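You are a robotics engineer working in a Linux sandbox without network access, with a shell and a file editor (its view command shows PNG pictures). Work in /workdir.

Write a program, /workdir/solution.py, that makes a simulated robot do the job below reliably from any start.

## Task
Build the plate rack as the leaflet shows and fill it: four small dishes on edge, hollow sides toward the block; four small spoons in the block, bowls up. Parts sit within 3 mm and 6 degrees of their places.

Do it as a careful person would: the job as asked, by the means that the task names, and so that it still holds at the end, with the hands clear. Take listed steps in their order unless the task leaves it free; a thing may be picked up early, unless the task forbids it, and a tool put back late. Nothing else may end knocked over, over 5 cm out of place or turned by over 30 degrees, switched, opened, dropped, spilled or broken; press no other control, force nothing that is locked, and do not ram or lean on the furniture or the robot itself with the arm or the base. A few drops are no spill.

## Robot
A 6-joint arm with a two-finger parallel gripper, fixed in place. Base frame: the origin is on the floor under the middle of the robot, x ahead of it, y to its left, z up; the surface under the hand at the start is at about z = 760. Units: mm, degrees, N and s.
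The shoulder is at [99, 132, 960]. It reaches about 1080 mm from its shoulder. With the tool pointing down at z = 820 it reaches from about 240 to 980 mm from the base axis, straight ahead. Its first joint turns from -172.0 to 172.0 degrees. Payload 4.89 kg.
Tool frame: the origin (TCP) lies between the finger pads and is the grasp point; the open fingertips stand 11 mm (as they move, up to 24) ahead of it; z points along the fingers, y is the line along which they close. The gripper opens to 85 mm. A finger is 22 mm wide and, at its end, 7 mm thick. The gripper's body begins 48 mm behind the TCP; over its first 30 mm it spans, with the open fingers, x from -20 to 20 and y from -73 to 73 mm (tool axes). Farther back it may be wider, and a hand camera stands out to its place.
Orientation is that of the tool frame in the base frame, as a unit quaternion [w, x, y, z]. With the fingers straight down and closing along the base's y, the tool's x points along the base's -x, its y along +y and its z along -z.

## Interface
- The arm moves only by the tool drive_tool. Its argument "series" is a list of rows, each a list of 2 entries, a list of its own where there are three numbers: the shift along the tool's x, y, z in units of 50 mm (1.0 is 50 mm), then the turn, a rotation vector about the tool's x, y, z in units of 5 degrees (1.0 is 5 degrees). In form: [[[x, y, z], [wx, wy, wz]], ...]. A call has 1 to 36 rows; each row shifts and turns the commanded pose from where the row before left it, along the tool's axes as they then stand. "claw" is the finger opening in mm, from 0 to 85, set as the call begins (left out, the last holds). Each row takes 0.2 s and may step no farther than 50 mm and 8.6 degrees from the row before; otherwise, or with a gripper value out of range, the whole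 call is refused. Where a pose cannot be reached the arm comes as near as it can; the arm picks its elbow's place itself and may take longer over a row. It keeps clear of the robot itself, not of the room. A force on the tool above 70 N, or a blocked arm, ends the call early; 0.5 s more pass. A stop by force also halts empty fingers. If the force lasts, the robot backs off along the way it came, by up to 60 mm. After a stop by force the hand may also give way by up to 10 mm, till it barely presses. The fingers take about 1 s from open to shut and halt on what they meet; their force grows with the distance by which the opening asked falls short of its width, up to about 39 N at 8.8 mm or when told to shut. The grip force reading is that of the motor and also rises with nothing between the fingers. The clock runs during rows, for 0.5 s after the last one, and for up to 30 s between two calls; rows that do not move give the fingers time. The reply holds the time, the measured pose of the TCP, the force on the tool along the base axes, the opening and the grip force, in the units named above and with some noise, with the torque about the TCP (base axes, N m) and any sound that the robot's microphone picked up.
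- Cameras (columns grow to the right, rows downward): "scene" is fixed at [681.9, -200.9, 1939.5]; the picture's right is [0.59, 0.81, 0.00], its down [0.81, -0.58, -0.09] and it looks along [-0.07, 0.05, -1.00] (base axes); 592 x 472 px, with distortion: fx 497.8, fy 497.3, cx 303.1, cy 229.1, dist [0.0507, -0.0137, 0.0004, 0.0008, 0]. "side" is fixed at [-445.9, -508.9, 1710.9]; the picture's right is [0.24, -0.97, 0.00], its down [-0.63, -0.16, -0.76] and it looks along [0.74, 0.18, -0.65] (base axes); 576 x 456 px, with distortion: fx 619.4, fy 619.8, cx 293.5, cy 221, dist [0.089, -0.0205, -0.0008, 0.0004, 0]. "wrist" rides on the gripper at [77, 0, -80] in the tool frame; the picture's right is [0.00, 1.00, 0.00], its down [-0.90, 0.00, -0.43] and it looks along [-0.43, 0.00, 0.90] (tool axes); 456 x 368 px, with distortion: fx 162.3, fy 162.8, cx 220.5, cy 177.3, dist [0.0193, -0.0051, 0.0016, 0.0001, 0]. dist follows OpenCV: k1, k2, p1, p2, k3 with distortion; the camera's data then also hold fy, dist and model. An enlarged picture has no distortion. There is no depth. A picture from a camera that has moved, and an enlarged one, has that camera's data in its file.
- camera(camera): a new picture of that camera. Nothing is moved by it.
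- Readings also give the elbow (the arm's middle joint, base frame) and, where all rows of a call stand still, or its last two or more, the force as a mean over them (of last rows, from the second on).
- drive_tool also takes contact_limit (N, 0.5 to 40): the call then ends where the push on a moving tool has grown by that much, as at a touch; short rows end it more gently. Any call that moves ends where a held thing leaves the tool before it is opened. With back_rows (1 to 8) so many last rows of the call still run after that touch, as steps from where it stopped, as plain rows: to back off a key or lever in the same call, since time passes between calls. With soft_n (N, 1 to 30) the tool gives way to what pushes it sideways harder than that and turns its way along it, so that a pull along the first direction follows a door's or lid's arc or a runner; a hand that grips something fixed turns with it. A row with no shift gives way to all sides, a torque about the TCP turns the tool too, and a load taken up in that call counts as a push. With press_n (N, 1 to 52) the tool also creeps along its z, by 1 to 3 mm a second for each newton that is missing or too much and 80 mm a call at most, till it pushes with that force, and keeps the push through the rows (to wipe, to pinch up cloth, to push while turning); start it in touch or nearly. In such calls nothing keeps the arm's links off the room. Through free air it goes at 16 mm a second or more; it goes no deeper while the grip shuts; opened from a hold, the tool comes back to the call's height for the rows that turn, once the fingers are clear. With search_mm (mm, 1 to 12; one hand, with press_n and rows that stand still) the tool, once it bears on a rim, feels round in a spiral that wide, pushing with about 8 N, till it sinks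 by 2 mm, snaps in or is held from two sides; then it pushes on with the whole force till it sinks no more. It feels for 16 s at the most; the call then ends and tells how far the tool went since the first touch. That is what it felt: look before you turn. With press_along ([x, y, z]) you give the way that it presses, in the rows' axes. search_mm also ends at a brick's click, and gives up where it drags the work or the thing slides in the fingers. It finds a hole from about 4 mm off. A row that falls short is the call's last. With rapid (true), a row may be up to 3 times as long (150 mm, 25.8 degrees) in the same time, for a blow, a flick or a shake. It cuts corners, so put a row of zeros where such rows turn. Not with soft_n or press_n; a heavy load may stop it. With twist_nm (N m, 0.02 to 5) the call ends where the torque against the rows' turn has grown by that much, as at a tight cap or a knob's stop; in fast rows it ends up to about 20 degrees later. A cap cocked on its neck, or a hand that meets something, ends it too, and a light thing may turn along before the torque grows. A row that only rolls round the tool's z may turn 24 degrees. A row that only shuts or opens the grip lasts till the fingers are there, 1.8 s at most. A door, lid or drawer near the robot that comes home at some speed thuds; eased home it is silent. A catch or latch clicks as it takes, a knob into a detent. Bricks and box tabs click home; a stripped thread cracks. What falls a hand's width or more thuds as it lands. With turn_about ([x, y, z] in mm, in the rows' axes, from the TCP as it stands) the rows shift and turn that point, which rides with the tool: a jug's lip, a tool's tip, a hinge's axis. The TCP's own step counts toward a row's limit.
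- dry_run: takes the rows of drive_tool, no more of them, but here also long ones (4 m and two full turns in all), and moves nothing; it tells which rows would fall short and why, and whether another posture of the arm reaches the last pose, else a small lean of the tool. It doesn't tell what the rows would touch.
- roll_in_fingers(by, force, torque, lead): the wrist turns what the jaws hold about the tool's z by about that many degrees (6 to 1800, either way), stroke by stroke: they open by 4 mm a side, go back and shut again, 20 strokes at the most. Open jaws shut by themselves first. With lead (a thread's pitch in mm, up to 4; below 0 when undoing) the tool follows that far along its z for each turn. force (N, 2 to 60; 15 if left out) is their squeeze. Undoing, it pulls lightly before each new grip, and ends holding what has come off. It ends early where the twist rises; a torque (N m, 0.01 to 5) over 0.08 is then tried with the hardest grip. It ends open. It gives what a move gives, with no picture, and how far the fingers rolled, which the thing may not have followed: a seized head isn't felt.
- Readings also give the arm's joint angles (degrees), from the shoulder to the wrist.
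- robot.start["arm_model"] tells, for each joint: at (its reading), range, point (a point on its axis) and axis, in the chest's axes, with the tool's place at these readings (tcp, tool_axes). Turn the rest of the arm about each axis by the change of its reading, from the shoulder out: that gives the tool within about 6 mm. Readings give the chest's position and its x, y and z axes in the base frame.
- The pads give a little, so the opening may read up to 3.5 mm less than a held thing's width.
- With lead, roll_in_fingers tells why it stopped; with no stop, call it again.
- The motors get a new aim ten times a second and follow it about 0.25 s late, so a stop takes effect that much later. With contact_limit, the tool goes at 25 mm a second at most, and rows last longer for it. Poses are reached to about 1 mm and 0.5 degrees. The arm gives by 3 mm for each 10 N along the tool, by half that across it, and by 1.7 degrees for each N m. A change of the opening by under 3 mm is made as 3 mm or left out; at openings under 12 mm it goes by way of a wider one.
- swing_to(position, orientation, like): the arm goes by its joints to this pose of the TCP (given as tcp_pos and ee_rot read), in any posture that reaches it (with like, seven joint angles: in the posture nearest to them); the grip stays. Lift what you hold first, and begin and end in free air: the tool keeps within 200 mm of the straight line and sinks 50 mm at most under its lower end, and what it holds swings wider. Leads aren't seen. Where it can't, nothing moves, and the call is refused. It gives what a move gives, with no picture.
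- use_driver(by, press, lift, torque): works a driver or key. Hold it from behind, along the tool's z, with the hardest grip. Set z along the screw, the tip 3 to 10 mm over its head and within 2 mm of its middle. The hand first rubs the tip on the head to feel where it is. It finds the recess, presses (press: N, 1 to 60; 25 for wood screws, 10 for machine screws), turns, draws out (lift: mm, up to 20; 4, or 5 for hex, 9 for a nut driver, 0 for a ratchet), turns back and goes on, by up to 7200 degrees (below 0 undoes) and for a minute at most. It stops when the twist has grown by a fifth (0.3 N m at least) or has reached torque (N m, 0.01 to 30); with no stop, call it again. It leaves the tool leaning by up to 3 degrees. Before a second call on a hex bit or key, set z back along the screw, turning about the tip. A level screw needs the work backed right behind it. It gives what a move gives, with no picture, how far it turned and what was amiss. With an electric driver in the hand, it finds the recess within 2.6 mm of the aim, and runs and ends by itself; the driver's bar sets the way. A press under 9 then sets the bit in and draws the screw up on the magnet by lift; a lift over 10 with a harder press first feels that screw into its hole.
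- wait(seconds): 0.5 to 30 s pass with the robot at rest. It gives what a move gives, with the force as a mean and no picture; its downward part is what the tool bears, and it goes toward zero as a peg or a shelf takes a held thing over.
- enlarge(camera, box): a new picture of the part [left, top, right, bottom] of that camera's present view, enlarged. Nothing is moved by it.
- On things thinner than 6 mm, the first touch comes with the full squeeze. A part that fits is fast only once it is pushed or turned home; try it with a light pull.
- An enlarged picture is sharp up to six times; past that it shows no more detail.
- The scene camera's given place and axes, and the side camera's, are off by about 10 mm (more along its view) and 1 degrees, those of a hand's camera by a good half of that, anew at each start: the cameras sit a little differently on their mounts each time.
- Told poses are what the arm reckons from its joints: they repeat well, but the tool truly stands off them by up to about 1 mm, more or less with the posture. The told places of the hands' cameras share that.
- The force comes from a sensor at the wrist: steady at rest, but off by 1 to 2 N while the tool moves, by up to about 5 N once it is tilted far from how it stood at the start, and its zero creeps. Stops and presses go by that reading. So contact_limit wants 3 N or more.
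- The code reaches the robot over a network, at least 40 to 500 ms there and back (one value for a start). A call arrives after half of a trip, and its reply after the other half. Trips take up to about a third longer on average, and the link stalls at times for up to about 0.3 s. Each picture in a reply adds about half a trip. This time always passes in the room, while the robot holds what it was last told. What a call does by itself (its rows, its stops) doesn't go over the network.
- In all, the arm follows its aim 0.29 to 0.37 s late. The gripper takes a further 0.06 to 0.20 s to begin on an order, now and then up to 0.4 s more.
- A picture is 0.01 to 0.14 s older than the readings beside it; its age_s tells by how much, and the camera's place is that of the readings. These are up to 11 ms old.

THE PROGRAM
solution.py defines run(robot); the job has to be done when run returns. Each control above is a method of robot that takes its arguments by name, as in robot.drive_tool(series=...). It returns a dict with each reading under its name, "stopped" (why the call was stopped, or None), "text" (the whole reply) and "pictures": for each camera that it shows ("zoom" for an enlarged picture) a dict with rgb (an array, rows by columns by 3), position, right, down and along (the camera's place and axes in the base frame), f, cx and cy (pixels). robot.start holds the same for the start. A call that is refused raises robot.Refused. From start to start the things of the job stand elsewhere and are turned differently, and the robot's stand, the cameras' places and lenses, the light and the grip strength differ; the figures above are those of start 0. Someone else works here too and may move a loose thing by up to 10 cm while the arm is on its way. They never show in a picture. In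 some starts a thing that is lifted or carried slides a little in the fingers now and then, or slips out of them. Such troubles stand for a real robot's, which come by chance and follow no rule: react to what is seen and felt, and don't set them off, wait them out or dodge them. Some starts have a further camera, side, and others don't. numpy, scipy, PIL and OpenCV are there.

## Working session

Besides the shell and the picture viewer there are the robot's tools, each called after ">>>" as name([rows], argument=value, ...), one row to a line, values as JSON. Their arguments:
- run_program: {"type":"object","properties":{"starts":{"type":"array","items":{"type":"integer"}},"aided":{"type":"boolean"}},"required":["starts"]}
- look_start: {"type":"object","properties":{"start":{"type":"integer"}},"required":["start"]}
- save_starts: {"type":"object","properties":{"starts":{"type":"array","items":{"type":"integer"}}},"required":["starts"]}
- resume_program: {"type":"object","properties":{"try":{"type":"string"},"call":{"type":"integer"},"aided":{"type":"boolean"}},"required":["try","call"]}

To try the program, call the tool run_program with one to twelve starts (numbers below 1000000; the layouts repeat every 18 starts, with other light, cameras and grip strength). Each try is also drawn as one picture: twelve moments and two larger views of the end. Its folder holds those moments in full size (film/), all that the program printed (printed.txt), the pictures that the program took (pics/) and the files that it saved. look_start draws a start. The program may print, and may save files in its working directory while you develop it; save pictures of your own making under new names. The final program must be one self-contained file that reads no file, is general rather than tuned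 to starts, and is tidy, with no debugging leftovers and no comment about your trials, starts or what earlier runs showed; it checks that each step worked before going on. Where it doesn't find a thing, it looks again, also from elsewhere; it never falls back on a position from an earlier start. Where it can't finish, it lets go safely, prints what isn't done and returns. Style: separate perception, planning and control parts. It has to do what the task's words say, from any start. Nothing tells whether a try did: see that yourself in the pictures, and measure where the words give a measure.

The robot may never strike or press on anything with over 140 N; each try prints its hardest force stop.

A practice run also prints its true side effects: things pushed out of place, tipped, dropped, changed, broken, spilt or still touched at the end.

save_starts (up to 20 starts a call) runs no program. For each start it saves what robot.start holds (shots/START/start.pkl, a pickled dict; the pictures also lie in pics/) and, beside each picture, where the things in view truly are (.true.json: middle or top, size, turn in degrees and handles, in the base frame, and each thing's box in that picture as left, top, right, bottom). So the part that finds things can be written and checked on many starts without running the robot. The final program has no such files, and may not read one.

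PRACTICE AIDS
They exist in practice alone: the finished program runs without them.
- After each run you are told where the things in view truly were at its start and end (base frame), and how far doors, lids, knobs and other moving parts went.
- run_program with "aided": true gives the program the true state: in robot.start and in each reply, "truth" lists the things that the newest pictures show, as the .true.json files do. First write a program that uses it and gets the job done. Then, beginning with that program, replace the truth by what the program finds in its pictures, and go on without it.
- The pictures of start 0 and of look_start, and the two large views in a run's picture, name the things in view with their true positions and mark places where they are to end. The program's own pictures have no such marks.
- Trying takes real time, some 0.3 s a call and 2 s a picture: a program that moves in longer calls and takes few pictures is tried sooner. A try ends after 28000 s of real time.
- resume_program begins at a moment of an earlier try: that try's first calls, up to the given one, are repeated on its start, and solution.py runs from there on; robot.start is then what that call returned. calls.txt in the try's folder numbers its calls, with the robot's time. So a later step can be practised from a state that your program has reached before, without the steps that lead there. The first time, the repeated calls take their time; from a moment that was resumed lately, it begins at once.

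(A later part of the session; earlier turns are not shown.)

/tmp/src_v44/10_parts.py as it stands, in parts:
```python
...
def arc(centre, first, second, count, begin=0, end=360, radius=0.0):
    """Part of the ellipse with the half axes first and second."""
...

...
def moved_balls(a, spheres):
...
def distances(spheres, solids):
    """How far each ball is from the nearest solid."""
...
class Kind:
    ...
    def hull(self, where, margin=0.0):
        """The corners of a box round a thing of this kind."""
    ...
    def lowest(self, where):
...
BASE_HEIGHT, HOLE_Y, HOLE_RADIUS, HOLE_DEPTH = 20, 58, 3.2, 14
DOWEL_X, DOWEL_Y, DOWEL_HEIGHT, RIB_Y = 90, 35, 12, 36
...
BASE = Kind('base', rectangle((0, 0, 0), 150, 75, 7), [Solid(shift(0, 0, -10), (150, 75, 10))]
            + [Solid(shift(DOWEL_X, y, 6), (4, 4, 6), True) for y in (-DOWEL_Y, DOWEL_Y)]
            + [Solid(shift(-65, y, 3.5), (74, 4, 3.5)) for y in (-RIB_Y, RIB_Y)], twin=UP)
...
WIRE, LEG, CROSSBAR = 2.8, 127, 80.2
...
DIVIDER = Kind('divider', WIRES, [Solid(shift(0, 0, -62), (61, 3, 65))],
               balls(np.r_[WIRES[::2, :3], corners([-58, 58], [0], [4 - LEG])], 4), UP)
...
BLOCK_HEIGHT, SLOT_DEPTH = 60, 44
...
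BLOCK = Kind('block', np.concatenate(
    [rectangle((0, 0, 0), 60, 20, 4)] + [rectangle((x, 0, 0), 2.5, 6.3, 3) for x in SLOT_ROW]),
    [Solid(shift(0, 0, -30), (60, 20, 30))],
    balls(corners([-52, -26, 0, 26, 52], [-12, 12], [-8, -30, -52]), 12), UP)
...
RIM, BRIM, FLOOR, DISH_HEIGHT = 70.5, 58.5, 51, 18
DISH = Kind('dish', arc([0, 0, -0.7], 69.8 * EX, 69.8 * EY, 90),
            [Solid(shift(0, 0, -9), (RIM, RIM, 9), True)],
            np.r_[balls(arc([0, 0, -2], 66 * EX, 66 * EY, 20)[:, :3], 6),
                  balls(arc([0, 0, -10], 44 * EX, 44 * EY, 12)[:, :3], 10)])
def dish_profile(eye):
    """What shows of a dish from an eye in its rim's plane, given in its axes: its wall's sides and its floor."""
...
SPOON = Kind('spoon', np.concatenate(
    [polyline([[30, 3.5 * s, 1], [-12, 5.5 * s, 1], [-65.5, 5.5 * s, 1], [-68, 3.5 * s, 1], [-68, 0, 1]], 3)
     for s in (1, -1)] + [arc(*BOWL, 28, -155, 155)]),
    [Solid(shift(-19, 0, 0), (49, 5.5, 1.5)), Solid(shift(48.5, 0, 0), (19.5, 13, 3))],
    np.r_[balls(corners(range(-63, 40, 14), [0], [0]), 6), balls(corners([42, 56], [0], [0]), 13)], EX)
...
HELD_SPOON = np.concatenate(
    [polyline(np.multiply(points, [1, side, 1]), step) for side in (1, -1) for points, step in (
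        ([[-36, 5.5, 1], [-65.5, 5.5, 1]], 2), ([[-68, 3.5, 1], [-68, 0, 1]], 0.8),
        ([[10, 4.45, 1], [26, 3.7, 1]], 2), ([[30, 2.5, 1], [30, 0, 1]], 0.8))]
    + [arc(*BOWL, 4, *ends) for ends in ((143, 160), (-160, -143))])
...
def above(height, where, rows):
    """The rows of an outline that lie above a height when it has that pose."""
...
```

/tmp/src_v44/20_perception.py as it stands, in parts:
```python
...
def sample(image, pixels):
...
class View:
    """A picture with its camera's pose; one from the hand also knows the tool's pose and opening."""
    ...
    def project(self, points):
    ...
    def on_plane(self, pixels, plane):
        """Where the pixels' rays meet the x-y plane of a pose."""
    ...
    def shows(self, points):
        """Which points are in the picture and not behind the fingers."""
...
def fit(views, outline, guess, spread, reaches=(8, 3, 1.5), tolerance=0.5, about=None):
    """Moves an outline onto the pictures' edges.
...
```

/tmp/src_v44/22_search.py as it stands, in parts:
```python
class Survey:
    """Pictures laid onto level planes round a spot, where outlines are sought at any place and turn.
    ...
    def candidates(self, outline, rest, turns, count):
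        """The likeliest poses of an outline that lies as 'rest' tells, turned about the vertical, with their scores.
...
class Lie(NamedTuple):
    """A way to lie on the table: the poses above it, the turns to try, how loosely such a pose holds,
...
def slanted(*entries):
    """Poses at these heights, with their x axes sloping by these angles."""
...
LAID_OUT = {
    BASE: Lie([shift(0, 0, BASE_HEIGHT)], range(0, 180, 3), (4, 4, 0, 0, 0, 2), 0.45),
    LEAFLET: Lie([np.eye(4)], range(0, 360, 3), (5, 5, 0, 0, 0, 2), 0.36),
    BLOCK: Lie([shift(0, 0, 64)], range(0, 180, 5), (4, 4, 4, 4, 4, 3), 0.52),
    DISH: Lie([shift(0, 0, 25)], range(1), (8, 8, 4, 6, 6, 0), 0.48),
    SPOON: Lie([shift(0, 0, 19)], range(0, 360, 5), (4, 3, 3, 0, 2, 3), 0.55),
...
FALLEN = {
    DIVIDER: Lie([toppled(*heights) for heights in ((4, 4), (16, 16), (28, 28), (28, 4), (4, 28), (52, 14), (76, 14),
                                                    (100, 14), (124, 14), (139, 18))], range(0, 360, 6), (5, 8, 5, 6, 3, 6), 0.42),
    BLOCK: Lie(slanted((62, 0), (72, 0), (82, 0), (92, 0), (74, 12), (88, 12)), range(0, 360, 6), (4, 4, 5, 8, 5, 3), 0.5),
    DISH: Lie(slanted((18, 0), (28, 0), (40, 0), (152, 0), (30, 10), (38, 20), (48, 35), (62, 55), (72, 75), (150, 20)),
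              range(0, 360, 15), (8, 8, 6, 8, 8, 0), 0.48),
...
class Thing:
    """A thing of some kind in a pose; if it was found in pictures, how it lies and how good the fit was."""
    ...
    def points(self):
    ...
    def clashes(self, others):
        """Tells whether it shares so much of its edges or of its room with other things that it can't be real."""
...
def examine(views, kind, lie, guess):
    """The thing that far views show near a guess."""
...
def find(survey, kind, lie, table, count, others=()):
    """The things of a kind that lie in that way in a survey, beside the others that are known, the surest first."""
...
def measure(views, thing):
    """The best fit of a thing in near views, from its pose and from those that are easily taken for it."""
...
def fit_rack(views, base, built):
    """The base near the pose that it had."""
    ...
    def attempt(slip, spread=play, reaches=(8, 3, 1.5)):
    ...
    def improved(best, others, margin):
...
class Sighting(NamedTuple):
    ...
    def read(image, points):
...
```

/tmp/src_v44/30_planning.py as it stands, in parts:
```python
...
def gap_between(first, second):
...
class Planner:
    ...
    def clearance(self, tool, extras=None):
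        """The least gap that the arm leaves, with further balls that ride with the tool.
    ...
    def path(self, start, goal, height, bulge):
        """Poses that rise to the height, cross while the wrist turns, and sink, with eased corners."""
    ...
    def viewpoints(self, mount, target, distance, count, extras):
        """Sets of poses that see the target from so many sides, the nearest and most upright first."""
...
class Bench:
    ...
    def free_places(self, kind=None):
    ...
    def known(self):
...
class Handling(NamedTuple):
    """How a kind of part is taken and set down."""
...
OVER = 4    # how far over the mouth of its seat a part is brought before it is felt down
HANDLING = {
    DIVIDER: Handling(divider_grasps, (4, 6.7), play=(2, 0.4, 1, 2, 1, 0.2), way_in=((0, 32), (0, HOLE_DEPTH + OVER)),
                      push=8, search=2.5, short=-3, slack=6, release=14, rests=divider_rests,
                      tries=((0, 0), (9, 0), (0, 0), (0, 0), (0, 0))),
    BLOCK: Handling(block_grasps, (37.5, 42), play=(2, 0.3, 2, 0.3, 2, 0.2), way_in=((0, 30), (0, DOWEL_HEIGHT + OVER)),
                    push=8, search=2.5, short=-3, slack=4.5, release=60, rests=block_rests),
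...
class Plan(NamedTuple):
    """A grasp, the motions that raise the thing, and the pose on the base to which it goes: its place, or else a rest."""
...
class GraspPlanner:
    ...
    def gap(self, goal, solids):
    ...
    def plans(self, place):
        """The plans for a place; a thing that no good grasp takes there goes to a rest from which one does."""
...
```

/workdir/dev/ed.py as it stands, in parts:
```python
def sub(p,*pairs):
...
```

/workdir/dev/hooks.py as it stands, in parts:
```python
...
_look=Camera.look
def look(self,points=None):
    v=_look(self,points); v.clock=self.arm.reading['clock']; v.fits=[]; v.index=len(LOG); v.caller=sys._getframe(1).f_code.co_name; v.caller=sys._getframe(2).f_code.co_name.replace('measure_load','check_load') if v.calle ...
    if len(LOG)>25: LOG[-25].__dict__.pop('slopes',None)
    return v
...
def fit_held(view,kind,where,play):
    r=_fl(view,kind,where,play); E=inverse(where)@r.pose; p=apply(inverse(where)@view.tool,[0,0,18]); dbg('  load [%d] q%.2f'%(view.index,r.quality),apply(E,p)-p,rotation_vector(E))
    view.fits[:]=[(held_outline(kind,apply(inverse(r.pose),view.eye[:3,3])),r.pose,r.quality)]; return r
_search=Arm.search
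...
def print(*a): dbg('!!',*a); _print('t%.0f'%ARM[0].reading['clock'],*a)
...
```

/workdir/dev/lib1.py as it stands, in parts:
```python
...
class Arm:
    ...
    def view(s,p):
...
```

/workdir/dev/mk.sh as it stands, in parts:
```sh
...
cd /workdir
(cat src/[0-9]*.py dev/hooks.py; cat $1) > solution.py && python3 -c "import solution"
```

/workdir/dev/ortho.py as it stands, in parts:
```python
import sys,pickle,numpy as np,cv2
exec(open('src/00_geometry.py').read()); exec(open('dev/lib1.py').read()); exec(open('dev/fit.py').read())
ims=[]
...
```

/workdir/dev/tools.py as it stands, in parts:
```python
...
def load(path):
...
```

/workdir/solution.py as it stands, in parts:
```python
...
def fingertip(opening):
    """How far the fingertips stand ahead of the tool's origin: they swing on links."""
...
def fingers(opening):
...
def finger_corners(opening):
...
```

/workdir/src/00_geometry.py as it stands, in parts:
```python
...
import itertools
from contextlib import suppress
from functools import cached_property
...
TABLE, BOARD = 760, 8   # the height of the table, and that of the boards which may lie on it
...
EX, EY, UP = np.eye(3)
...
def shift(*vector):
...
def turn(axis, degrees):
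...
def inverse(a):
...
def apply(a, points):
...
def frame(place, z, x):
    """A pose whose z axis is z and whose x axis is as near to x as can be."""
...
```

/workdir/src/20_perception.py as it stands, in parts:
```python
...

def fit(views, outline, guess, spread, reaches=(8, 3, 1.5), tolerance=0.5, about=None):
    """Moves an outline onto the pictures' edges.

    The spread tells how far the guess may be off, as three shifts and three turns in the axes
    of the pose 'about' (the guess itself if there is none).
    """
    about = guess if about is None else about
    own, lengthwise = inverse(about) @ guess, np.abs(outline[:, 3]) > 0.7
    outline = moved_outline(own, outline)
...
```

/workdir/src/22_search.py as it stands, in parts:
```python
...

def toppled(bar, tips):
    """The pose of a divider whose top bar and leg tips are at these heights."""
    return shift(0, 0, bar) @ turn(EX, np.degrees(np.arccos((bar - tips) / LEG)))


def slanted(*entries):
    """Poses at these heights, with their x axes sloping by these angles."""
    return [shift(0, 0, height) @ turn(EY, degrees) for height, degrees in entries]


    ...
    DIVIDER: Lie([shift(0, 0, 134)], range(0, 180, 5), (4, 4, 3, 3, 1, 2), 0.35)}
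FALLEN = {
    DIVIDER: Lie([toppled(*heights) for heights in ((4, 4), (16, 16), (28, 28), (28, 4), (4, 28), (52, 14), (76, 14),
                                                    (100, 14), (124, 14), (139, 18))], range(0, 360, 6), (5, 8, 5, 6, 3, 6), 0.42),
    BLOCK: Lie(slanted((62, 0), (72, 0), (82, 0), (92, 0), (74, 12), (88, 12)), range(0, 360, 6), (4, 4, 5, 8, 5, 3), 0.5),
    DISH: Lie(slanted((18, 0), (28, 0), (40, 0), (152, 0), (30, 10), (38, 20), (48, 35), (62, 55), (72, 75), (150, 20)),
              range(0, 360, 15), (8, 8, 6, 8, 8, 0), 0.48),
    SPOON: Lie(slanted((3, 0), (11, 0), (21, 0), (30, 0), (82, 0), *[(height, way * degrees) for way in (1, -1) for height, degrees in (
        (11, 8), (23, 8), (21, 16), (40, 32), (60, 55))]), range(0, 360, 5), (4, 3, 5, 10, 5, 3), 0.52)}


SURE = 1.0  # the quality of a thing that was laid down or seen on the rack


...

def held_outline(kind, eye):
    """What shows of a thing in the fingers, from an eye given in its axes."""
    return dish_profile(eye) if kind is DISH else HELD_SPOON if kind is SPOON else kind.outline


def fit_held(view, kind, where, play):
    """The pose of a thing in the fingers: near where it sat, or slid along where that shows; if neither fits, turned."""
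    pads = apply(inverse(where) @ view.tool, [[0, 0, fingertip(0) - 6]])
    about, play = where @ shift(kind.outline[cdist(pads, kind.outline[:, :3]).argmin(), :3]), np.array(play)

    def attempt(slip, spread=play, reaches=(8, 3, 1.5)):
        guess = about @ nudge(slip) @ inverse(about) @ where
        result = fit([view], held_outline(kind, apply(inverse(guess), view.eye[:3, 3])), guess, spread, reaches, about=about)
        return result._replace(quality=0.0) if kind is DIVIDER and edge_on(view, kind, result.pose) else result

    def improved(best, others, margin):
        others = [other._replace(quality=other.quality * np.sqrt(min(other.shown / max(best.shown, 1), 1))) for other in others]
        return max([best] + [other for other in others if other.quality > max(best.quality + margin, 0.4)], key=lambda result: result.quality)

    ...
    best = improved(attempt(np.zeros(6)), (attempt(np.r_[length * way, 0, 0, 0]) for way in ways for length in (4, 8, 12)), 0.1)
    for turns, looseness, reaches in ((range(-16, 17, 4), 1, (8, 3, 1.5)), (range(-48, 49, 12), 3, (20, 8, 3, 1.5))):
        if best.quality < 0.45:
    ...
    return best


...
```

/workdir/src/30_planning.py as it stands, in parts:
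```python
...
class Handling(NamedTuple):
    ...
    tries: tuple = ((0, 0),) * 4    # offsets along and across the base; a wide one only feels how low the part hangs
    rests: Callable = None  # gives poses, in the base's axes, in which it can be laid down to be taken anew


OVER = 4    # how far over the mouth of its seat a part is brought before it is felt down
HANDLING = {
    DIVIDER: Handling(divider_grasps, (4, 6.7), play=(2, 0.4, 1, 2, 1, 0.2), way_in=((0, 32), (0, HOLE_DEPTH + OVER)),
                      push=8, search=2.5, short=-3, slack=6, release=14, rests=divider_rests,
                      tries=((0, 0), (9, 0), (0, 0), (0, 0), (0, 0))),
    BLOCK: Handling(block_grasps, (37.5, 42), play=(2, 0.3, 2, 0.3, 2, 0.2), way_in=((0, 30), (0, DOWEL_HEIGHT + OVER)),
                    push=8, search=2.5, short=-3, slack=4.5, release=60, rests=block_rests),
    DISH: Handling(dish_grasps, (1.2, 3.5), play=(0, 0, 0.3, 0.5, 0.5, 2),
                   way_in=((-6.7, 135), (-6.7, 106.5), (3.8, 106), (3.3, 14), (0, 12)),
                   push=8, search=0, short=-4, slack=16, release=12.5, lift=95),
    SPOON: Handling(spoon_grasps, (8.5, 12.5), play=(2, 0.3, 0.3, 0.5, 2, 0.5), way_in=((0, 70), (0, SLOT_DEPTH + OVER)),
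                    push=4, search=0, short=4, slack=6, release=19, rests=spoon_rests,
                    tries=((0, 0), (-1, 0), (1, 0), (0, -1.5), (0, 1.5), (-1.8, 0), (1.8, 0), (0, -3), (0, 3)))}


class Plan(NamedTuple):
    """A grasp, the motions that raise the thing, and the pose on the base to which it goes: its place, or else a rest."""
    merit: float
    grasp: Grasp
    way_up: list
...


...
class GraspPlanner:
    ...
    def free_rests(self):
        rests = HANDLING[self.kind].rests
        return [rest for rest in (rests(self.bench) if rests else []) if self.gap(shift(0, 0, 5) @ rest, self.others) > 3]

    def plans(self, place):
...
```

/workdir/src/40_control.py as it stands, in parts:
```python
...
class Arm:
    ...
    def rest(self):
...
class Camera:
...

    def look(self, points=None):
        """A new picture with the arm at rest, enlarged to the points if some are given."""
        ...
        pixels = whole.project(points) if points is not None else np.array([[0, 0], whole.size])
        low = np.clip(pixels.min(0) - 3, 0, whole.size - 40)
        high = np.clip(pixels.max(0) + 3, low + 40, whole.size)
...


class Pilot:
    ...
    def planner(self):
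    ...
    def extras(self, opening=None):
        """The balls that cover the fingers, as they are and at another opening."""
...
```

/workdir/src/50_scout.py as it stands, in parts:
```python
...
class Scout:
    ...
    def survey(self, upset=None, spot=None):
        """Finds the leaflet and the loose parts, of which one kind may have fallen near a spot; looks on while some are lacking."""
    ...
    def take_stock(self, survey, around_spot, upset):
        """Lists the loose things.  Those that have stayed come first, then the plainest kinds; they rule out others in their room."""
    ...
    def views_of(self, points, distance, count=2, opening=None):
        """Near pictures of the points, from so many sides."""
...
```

```bash
cd /workdir; awk 'length>120 {print FILENAME":"FNR": "$0}' src/[0-9]*.py; grep -n "look()" src/*.py
```

```text
src/10_parts.py:139:     return np.concatenate(walls + [arc(-DISH_HEIGHT * UP, FLOOR * EX, FLOOR * EY, 24, facing - half + 12, facing + half - 12)])
src/22_search.py:37:                     pixels, weight = (cv2.resize(a.astype(np.float32), total.shape) for a in (view.project(points), weight))
src/22_search.py:97:                                                     (100, 14), (124, 14), (139, 18))], range(0, 360, 6), (5, 8, 5, 6, 3, 6), 0.42),
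src/22_search.py:98:     BLOCK: Lie(slanted((62, 0), (72, 0), (82, 0), (92, 0), (74, 12), (88, 12)), range(0, 360, 6), (4, 4, 5, 8, 5, 3), 0.5),
src/22_search.py:101:     SPOON: Lie(slanted((3, 0), (11, 0), (21, 0), (30, 0), (82, 0), *[(height, way * degrees) for way in (1, -1) for height, degrees in (
src/22_search.py:156:     colours = np.concatenate([sample(view.rgb, view.project(points)[None])[0, view.shows(points)] for view in views]) + 10.0
src/22_search.py:166:     guesses = (guess for _, guess in sorted(guesses, key=lambda entry: -entry[0]) if not Thing(kind, guess).clashes(others))
src/22_search.py:167:     things = [examine(survey.views, kind, lie, guess) for guess in itertools.islice(guesses, count + 2 * len(lie.poses))]
src/22_search.py:178:     result = max((fit(views, thing.kind.outline, guess, thing.lie.spread) for guess in guesses), key=lambda result: result.quality)
src/22_search.py:196:     """The pose of a thing in the fingers: near where it sat, or slid along where that shows; if neither fits, turned."""
src/22_search.py:202:         result = fit([view], held_outline(kind, apply(inverse(guess), view.eye[:3, 3])), guess, spread, reaches, about=about)
src/22_search.py:206:         others = [other._replace(quality=other.quality * np.sqrt(min(other.shown / max(best.shown, 1), 1))) for other in others]
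src/22_search.py:207:         return max([best] + [other for other in others if other.quality > max(best.quality + margin, 0.4)], key=lambda result: result.quality)
src/22_search.py:210:     best = improved(attempt(np.zeros(6)), (attempt(np.r_[length * way, 0, 0, 0]) for way in ways for length in (4, 8, 12)), 0.1)
src/30_planning.py:22:         self.shoulder_side, self.elbow_side, self.wrist_side = np.array([shoulder, elbow, wrist]) @ left - self.foot @ left
src/30_planning.py:58:         lean = np.arctan2(joint @ ahead, joint[2]) - np.arctan2(np.sin(bend), self.upper_arm / self.forearm + np.cos(bend))
src/30_planning.py:100:             gaps += [2 * distances(carried, self.solids + self.kinematics.stand).min(), gap_between(limbs[:20], carried)]
src/30_planning.py:139:         shapes = [(-np.inf, 0)] + [(top + rise, bulge) for bulge in (0, -90, 90) for rise in (0, 20, 45, 80, 130, 200, 300)]
src/30_planning.py:266:     """On the top bar, leaning so that the camera sees the legs from the side; one that lies flat is pinched from above."""
src/30_planning.py:268:         return shift(spot) @ turn(EX, lean) @ frame([0, 0, 0], -UP, way) @ turn(EY, pitch) @ shift(0, 0, depth - fingertip(0))
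src/30_planning.py:284:     return [frame([*bar, WIRE], outward, np.cross(outward, UP)) for bar, outward in (((80, 100), EY), ((80, -100), -EY), ((186, 0), EX))]
src/30_planning.py:305:     """On the brim, which turns flat to the pads; where the dish lies flat, leaning outward with one finger low under it."""
src/30_planning.py:363:     SPOON: Handling(spoon_grasps, (8.5, 12.5), play=(2, 0.3, 0.3, 0.5, 2, 0.5), way_in=((0, 70), (0, SLOT_DEPTH + OVER)),
src/30_planning.py:369:     """A grasp, the motions that raise the thing, and the pose on the base to which it goes: its place, or else a rest."""
src/30_planning.py:396:         if apply(shallow, finger_corners(grasp.opening))[:, 2].min() < min(self.bench.table + BOARD, self.kind.lowest(where)) - 1:
src/30_planning.py:399:         return min(clearance(tool) + 8, clearance(tool @ shift(0, 0, -40)), clearance(shift(0, 0, 105) @ motions[-1] @ tool),
src/30_planning.py:409:         """The plans that bring the thing from a pose to one of the goals, the best first; each goal comes with its cost."""
src/30_planning.py:422:                     plans.append(Plan(least - effort - cost - grasp.cost - 12 * failures, grasp, motions, goal @ twin, direct))
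src/30_planning.py:430:         return [rest for rest in (rests(self.bench) if rests else []) if self.gap(shift(0, 0, 5) @ rest, self.others) > 3]
src/50_scout.py:35:         hints = Survey([view], view.on_plane(view.centre, top)[0], 650).candidates(BASE.outline, top, range(0, 180, 3), 2)
src/50_scout.py:76:         """Finds the leaflet and the loose parts, of which one kind may have fallen near a spot; looks on while some are lacking."""
src/50_scout.py:84:                 self.take_stock(Survey(views, bench.base[:3, 3], 720), upset and Survey(views, spot, radius, upset is SPOON), upset)
src/50_scout.py:91:         """Lists the loose things.  Those that have stayed come first, then the plainest kinds; they rule out others in their room."""
src/50_scout.py:94:         bench.admit([thing if thing.quality == SURE else examine(survey.views, thing.kind, thing.lie, thing.pose) for thing in known])
src/50_scout.py:99:                     found += find(around_spot if kind is upset else survey, kind, FALLEN[kind], bench.table, 12, bench.known())
src/50_scout.py:112:         first, second = (fit_rack([view], bench.base, bench.built).pose for view in self.views_of(BASE.hull(bench.base, 10), 330))
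src/50_scout.py:117:         choices = self.pilot.planner.viewpoints(self.camera.mount, points.mean(0), distance, count, self.pilot.extras(opening))
src/50_scout.py:127:         result = measure(self.views_of(thing.kind.hull(thing.pose, 12), 220, 4 if thing.fallen or thing.kind is DIVIDER else 2, 20), thing)
src/50_scout.py:188:         rows = above(self.bench.base[2, 3] + place.sunk, where, held_outline(load.kind, apply(inverse(where), view.eye[:3, 3])))
src/60_build.py:90:             free = distances(moved_balls(shift(0, 0, 10) @ tool @ load.pose, load.kind.balls), self.bench.things()).min() > 0
src/60_build.py:264:         left = [f'{len(places)} x {places[0].kind.name}' for places in map(builder.bench.free_places, HANDLING) if places]
```

```bash
cd /workdir; python3 - <<'E'
import sys; sys.path.insert(0,'dev')
from ed import sub
sub('src/10_parts.py',
("    return np.concatenate(walls + [arc(-DISH_HEIGHT * UP, FLOOR * EX, FLOOR * EY, 24, facing - half + 12, facing + half - 12)])",
"    floor = arc(-DISH_HEIGHT * UP, FLOOR * EX, FLOOR * EY, 24, facing - half + 12, facing + half - 12)\n    return np.concatenate(walls + [floor])"))
sub('src/22_search.py',
("                    pixels, weight = (cv2.resize(a.astype(np.float32), total.shape) for a in (view.project(points), weight))\n",
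"                    pixels = cv2.resize(view.project(points).astype(np.float32), total.shape)\n                    weight = cv2.resize(weight.astype(np.float32), total.shape)\n"),
(("FALLEN = {","SURE = 1.0"),'''FALLEN = {
    DIVIDER: Lie(toppled((4, 4), (16, 16), (28, 28), (28, 4), (4, 28), (52, 14), (76, 14), (100, 14), (124, 14), (139, 18)),
                 range(0, 360, 6), (5, 8, 5, 6, 3, 6), 0.42),
    BLOCK: Lie(slanted((62, 0), (72, 0), (82, 0), (92, 0), (74, 12), (88, 12)),
               range(0, 360, 6), (4, 4, 5, 8, 5, 3), 0.5),
    DISH: Lie(slanted((18, 0), (28, 0), (40, 0), (152, 0), (30, 10), (38, 20), (48, 35), (62, 55), (72, 75), (150, 20)),
              range(0, 360, 15), (8, 8, 6, 8, 8, 0), 0.48),
    SPOON: Lie(slanted((3, 0), (11, 0), (21, 0), (30, 0), (82, 0), (11, 8), (23, 8), (21, 16), (40, 32), (60, 55),
                       (11, -8), (23, -8), (21, -16), (40, -32), (60, -55)),
               range(0, 360, 5), (4, 3, 5, 10, 5, 3), 0.52)}

'''.replace("(100, 14), (124, 14), (139, 18)),\n                 range","(100, 14),\n                         (124, 14), (139, 18)),\n                 range")),
(("def toppled(","def slanted("),'''def toppled(*entries):
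    """The poses of a divider whose top bar and leg tips are at these heights."""
    return [shift(0, 0, bar) @ turn(EX, np.degrees(np.arccos((bar - tips) / LEG))) for bar, tips in entries]


'''),
("""    colours = np.concatenate([sample(view.rgb, view.project(points)[None])[0, view.shows(points)] for view in views]) + 10.0
""","""    samples = [sample(view.rgb, view.project(points)[None])[0, view.shows(points)] for view in views]
    colours = np.concatenate(samples) + 10.0
"""),
("""    guesses = (guess for _, guess in sorted(guesses, key=lambda entry: -entry[0]) if not Thing(kind, guess).clashes(others))
    things = [examine(survey.views, kind, lie, guess) for guess in itertools.islice(guesses, count + 2 * len(lie.poses))]
    return sorted((thing for thing in things if thing.quality > lie.least), key=lambda thing: -thing.quality)
""","""    guesses.sort(key=lambda entry: -entry[0])
    free = (guess for _, guess in guesses if not Thing(kind, guess).clashes(others))
    things = [examine(survey.views, kind, lie, guess) for guess in itertools.islice(free, count + 2 * len(lie.poses))]
    return sorted((thing for thing in things if thing.quality > lie.least), key=lambda thing: -thing.quality)
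"""),
("    result = max((fit(views, thing.kind.outline, guess, thing.lie.spread) for guess in guesses), key=lambda result: result.quality)\n",
"    result = best_of(fit(views, thing.kind.outline, guess, thing.lie.spread) for guess in guesses)\n"),
('''"""The pose of a thing in the fingers: near where it sat, or slid along where that shows; if neither fits, turned."""''',
 '''"""The pose of a thing in the fingers: near where it sat, slid along where that shows, or else turned."""'''),
("""        result = fit([view], held_outline(kind, apply(inverse(guess), view.eye[:3, 3])), guess, spread, reaches, about=about)
""","""        result = fit([view], held_outline(kind, guess, view), guess, spread, reaches, about=about)
"""),
('''def held_outline(kind, eye):
    """What shows of a thing in the fingers, from an eye given in its axes."""
    return dish_profile(eye) if kind is DISH else HELD_SPOON if kind is SPOON else kind.outline
''','''def held_outline(kind, where, view):
    """What a view shows of a thing in the fingers."""
    if kind is DISH:
        return dish_profile(apply(inverse(where), view.eye[:3, 3]))
    return HELD_SPOON if kind is SPOON else kind.outline
'''),
(("        others = [other._replace(quality","    for turns, looseness"),'''        others = [other._replace(quality=other.quality * np.sqrt(min(other.shown / max(best.shown, 1), 1)))
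                  for other in others]
        return best_of([best] + [other for other in others if other.quality > max(best.quality + margin, 0.4)])

    ways = {BLOCK: [-UP], SPOON: [EX, -EX]}.get(kind, [])
    slides = [np.r_[length * way, 0, 0, 0] for way in ways for length in (4, 8, 12)]
    best = improved(attempt(np.zeros(6)), map(attempt, slides), 0.1)
'''))
sub('src/20_perception.py',("def fit(views, outline","def best_of(fits):\n    return max(fits, key=lambda result: result.quality)\n\n\ndef fit(views, outline"))
sub('src/30_planning.py',
("        self.shoulder_side, self.elbow_side, self.wrist_side = np.array([shoulder, elbow, wrist]) @ left - self.foot @ left\n",
"        self.shoulder_side, self.elbow_side, self.wrist_side = (np.array([shoulder, elbow, wrist]) - self.foot) @ left\n"),
("        lean = np.arctan2(joint @ ahead, joint[2]) - np.arctan2(np.sin(bend), self.upper_arm / self.forearm + np.cos(bend))\n",
"        lean = np.arctan2(joint @ ahead, joint[2])\n        lean -= np.arctan2(np.sin(bend), self.upper_arm / self.forearm + np.cos(bend))\n"),
("self.kinematics.stand).min(), gap_between(limbs[:20], carried)]","self.kinematics.stand).min(),\n                     gap_between(limbs[:20], carried)]"),
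("[(top + rise, bulge) for bulge in (0, -90, 90) for rise in","[(top + rise, bulge) for bulge in (0, -90, 90)\n                                   for rise in"),
('''"""On the top bar, leaning so that the camera sees the legs from the side; one that lies flat is pinched from above."""''',
 '''"""On the top bar, leaning so that the camera sees the legs; one that lies flat is pinched from above."""'''),
("        return shift(spot) @ turn(EX, lean) @ frame([0, 0, 0], -UP, way) @ turn(EY, pitch) @ shift(0, 0, depth - fingertip(0))\n",
"        attitude = turn(EX, lean) @ frame([0, 0, 0], -UP, way) @ turn(EY, pitch)\n        return shift(spot) @ attitude @ shift(0, 0, depth - fingertip(0))\n"),
("np.cross(outward, UP)) for bar, outward in","np.cross(outward, UP))\n            for bar, outward in"),
('''"""On the brim, which turns flat to the pads; where the dish lies flat, leaning outward with one finger low under it."""''',
 '''"""On the brim, which turns flat to the pads; where the dish lies flat, one finger reaches low under it."""'''),
(("HANDLING = {","class Plan("),'''HANDLING = {
    DIVIDER: Handling(divider_grasps, width=(4, 6.7), play=(2, 0.4, 1, 2, 1, 0.2),
                      way_in=((0, 32), (0, HOLE_DEPTH + OVER)),
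                      push=8, search=2.5, short=-3, slack=6, release=14, rests=divider_rests,
                      tries=((0, 0), (9, 0), (0, 0), (0, 0), (0, 0))),
    BLOCK: Handling(block_grasps, width=(37.5, 42), play=(2, 0.3, 2, 0.3, 2, 0.2),
                    way_in=((0, 30), (0, DOWEL_HEIGHT + OVER)),
                    push=8, search=2.5, short=-3, slack=4.5, release=60, rests=block_rests),
    DISH: Handling(dish_grasps, width=(1.2, 3.5), play=(0, 0, 0.3, 0.5, 0.5, 2),
                   way_in=((-6.7, 135), (-6.7, 106.5), (3.8, 106), (3.3, 14), (0, 12)),
                   push=8, search=0, short=-4, slack=16, release=12.5, lift=95),
    SPOON: Handling(spoon_grasps, width=(8.5, 12.5), play=(2, 0.3, 0.3, 0.5, 2, 0.5),
                    way_in=((0, 70), (0, SLOT_DEPTH + OVER)),
                    push=4, search=0, short=4, slack=6, release=19, rests=spoon_rests,
                    tries=((0, 0), (-1, 0), (1, 0), (0, -1.5), (0, 1.5), (-1.8, 0), (1.8, 0), (0, -3), (0, 3)))}


'''),
('''"""A grasp, the motions that raise the thing, and the pose on the base to which it goes: its place, or else a rest."""''',
 '''"""A grasp, the motions that raise the thing, and its goal in the base's axes: its place, or else a rest."""'''),
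("""        if apply(shallow, finger_corners(grasp.opening))[:, 2].min() < min(self.bench.table + BOARD, self.kind.lowest(where)) - 1:
""","""        ground = min(self.bench.table + BOARD, self.kind.lowest(where))
        if apply(shallow, finger_corners(grasp.opening))[:, 2].min() < ground - 1:
"""),
("clearance(tool @ shift(0, 0, -40)), clearance(shift(0, 0, 105)","clearance(tool @ shift(0, 0, -40)),\n                   clearance(shift(0, 0, 105)"),
('''"""The plans that bring the thing from a pose to one of the goals, the best first; each goal comes with its cost."""''',
 '''"""The plans that bring the thing from a pose to one of the goals, each with its cost; the best first."""'''),
("                    plans.append(Plan(least - effort - cost - grasp.cost - 12 * failures, grasp, motions, goal @ twin, direct))\n",
"                    merit = least - effort - cost - grasp.cost - 12 * failures\n                    plans.append(Plan(merit, grasp, motions, goal @ twin, direct))\n"),
("""        rests = HANDLING[self.kind].rests
        return [rest for rest in (rests(self.bench) if rests else []) if self.gap(shift(0, 0, 5) @ rest, self.others) > 3]
""","""        rests = HANDLING[self.kind].rests(self.bench)
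        return [rest for rest in rests if self.gap(shift(0, 0, 5) @ rest, self.others) > 3]
"""),
("    rests: Callable = None  # gives poses, in the base's axes, in which it can be laid down to be taken anew\n",
"    rests: Callable = lambda bench: []  # gives poses, in the base's axes, in which it can lie to be taken anew\n"))
sub('src/40_control.py',
(('''    def look(self, points=None)''',"        low = np.clip"),'''    def look(self, points):
        """A new picture with the arm at rest, enlarged to the points."""
        self.arm.rest()
        tool = self.arm.tool
        whole = View(self.whole, tool @ self.mount)
        pixels = whole.project(points)
'''))
sub('src/50_scout.py',
("        hints = Survey([view], view.on_plane(view.centre, top)[0], 650).candidates(BASE.outline, top, range(0, 180, 3), 2)\n",
"        survey = Survey([view], view.on_plane(view.centre, top)[0], 650)\n        hints = survey.candidates(BASE.outline, top, LAID_OUT[BASE].turns, 2)\n"),
('''"""Finds the leaflet and the loose parts, of which one kind may have fallen near a spot; looks on while some are lacking."""''',
 '''"""Finds the leaflet and the loose parts, and looks further afield while some are lacking.

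        A part of the kind 'upset' may have fallen near the spot.
        """'''),
("                self.take_stock(Survey(views, bench.base[:3, 3], 720), upset and Survey(views, spot, radius, upset is SPOON), upset)\n",
"                around_spot = upset and Survey(views, spot, radius, crisp=upset is SPOON)\n                self.take_stock(Survey(views, bench.base[:3, 3], 720), around_spot, upset)\n"),
('''"""Lists the loose things.  Those that have stayed come first, then the plainest kinds; they rule out others in their room."""''',
 '''"""Lists the loose things: first those that have stayed, then the plainest kinds.  Each claims its room."""'''),
("else examine(survey.views, thing.kind, thing.lie, thing.pose) for thing in known])","else examine(survey.views, thing.kind, thing.lie, thing.pose)\n                     for thing in known])"),
("                    found += find(around_spot if kind is upset else survey, kind, FALLEN[kind], bench.table, 12, bench.known())\n",
"                    area = around_spot if kind is upset else survey\n                    found += find(area, kind, FALLEN[kind], bench.table, 12, bench.known())\n"),
("        first, second = (fit_rack([view], bench.base, bench.built).pose for view in self.views_of(BASE.hull(bench.base, 10), 330))\n",
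"        views = self.views_of(BASE.hull(bench.base, 10), 330)\n        first, second = (fit_rack([view], bench.base, bench.built).pose for view in views)\n"),
("        choices = self.pilot.planner.viewpoints(self.camera.mount, points.mean(0), distance, count, self.pilot.extras(opening))\n",
"        extras = self.pilot.extras(opening)\n        choices = self.pilot.planner.viewpoints(self.camera.mount, points.mean(0), distance, count, extras)\n"),
("        result = measure(self.views_of(thing.kind.hull(thing.pose, 12), 220, 4 if thing.fallen or thing.kind is DIVIDER else 2, 20), thing)\n",
"        sides = 4 if thing.fallen or thing.kind is DIVIDER else 2\n        result = measure(self.views_of(thing.kind.hull(thing.pose, 12), 220, sides, opening=20), thing)\n"),
("held_outline(load.kind, apply(inverse(where), view.eye[:3, 3])))","held_outline(load.kind, where, view))"))
sub('src/60_build.py',
("""            free = distances(moved_balls(shift(0, 0, 10) @ tool @ load.pose, load.kind.balls), self.bench.things()).min() > 0
""","""            bulk = moved_balls(shift(0, 0, 10) @ tool @ load.pose, load.kind.balls)
            free = distances(bulk, self.bench.things()).min() > 0
"""),
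("""        left = [f'{len(places)} x {places[0].kind.name}' for places in map(builder.bench.free_places, HANDLING) if places]
        print(f'Not done, since {mishap}. Not on the rack: {", ".join(left) or "nothing"}.')""",
"""        left = Counter(place.kind.name for place in builder.bench.free_places())
        missing = ', '.join(f'{count} x {name}' for name, count in left.items()) or 'nothing'
        print(f'Not done, since {mishap}. Not on the rack: {missing}.')"""))
sub('src/00_geometry.py',("from contextlib","from collections import Counter\nfrom contextlib"))
sub('dev/hooks.py',("held_outline(kind,apply(inverse(r.pose),view.eye[:3,3]))","held_outline(kind,r.pose,view)"),("def look(self,points=None):","def look(self,points):"))
E
awk 'length>120 {print FILENAME":"FNR": "$0}' src/[0-9]*.py; bash dev/mk.sh dev/none.py; cat dev/none.py; python3 - <<'E'
import sys; sys.path.insert(0,'/workdir')
import solution as s
print(s.HANDLING[s.DISH].rests(None), s.HANDLING[s.DIVIDER].rests)
import ast,re,glob
src=''.join(open(f).read() for f in sorted(glob.glob('/workdir/src/[0-9]*.py')))
t=ast.parse(src)
names=set()
for n in ast.walk(t):
    if isinstance(n,(ast.FunctionDef,ast.ClassDef)): names.add(n.name)
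    if isinstance(n,ast.Name) and isinstance(n.ctx,ast.Store): names.add(n.id)
    if isinstance(n,ast.Attribute) and isinstance(n.ctx,ast.Store): names.add(n.attr)
    if isinstance(n,ast.alias): names.add(n.asname or n.name)
    if isinstance(n,ast.arg): names.add(n.arg)
loads={n.id for n in ast.walk(t) if isinstance(n,ast.Name) and isinstance(n.ctx,ast.Load)}|{n.attr for n in ast.walk(t) if isinstance(n,ast.Attribute) and isinstance(n.ctx,ast.Load)}
print('unused',names-loads)
for f in ast.walk(t):
    if isinstance(f,ast.FunctionDef):
        st={n.id for n in ast.walk(f) if isinstance(n,ast.Name) and isinstance(n.ctx,ast.Store)}|{a.arg for a in f.args.args}
        ld={n.id for n in ast.walk(f) if isinstance(n,ast.Name) and isinstance(n.ctx,ast.Load)}
        if st-ld-{'_','self'}: print(f.name,st-ld-{'_','self'})
E
```

```text
[] <function divider_rests at 0x7f6ee7f72700>
unused {'run', '__init__', '_'}
divider_rests {'bench'}
block_grasps {'where'}
```

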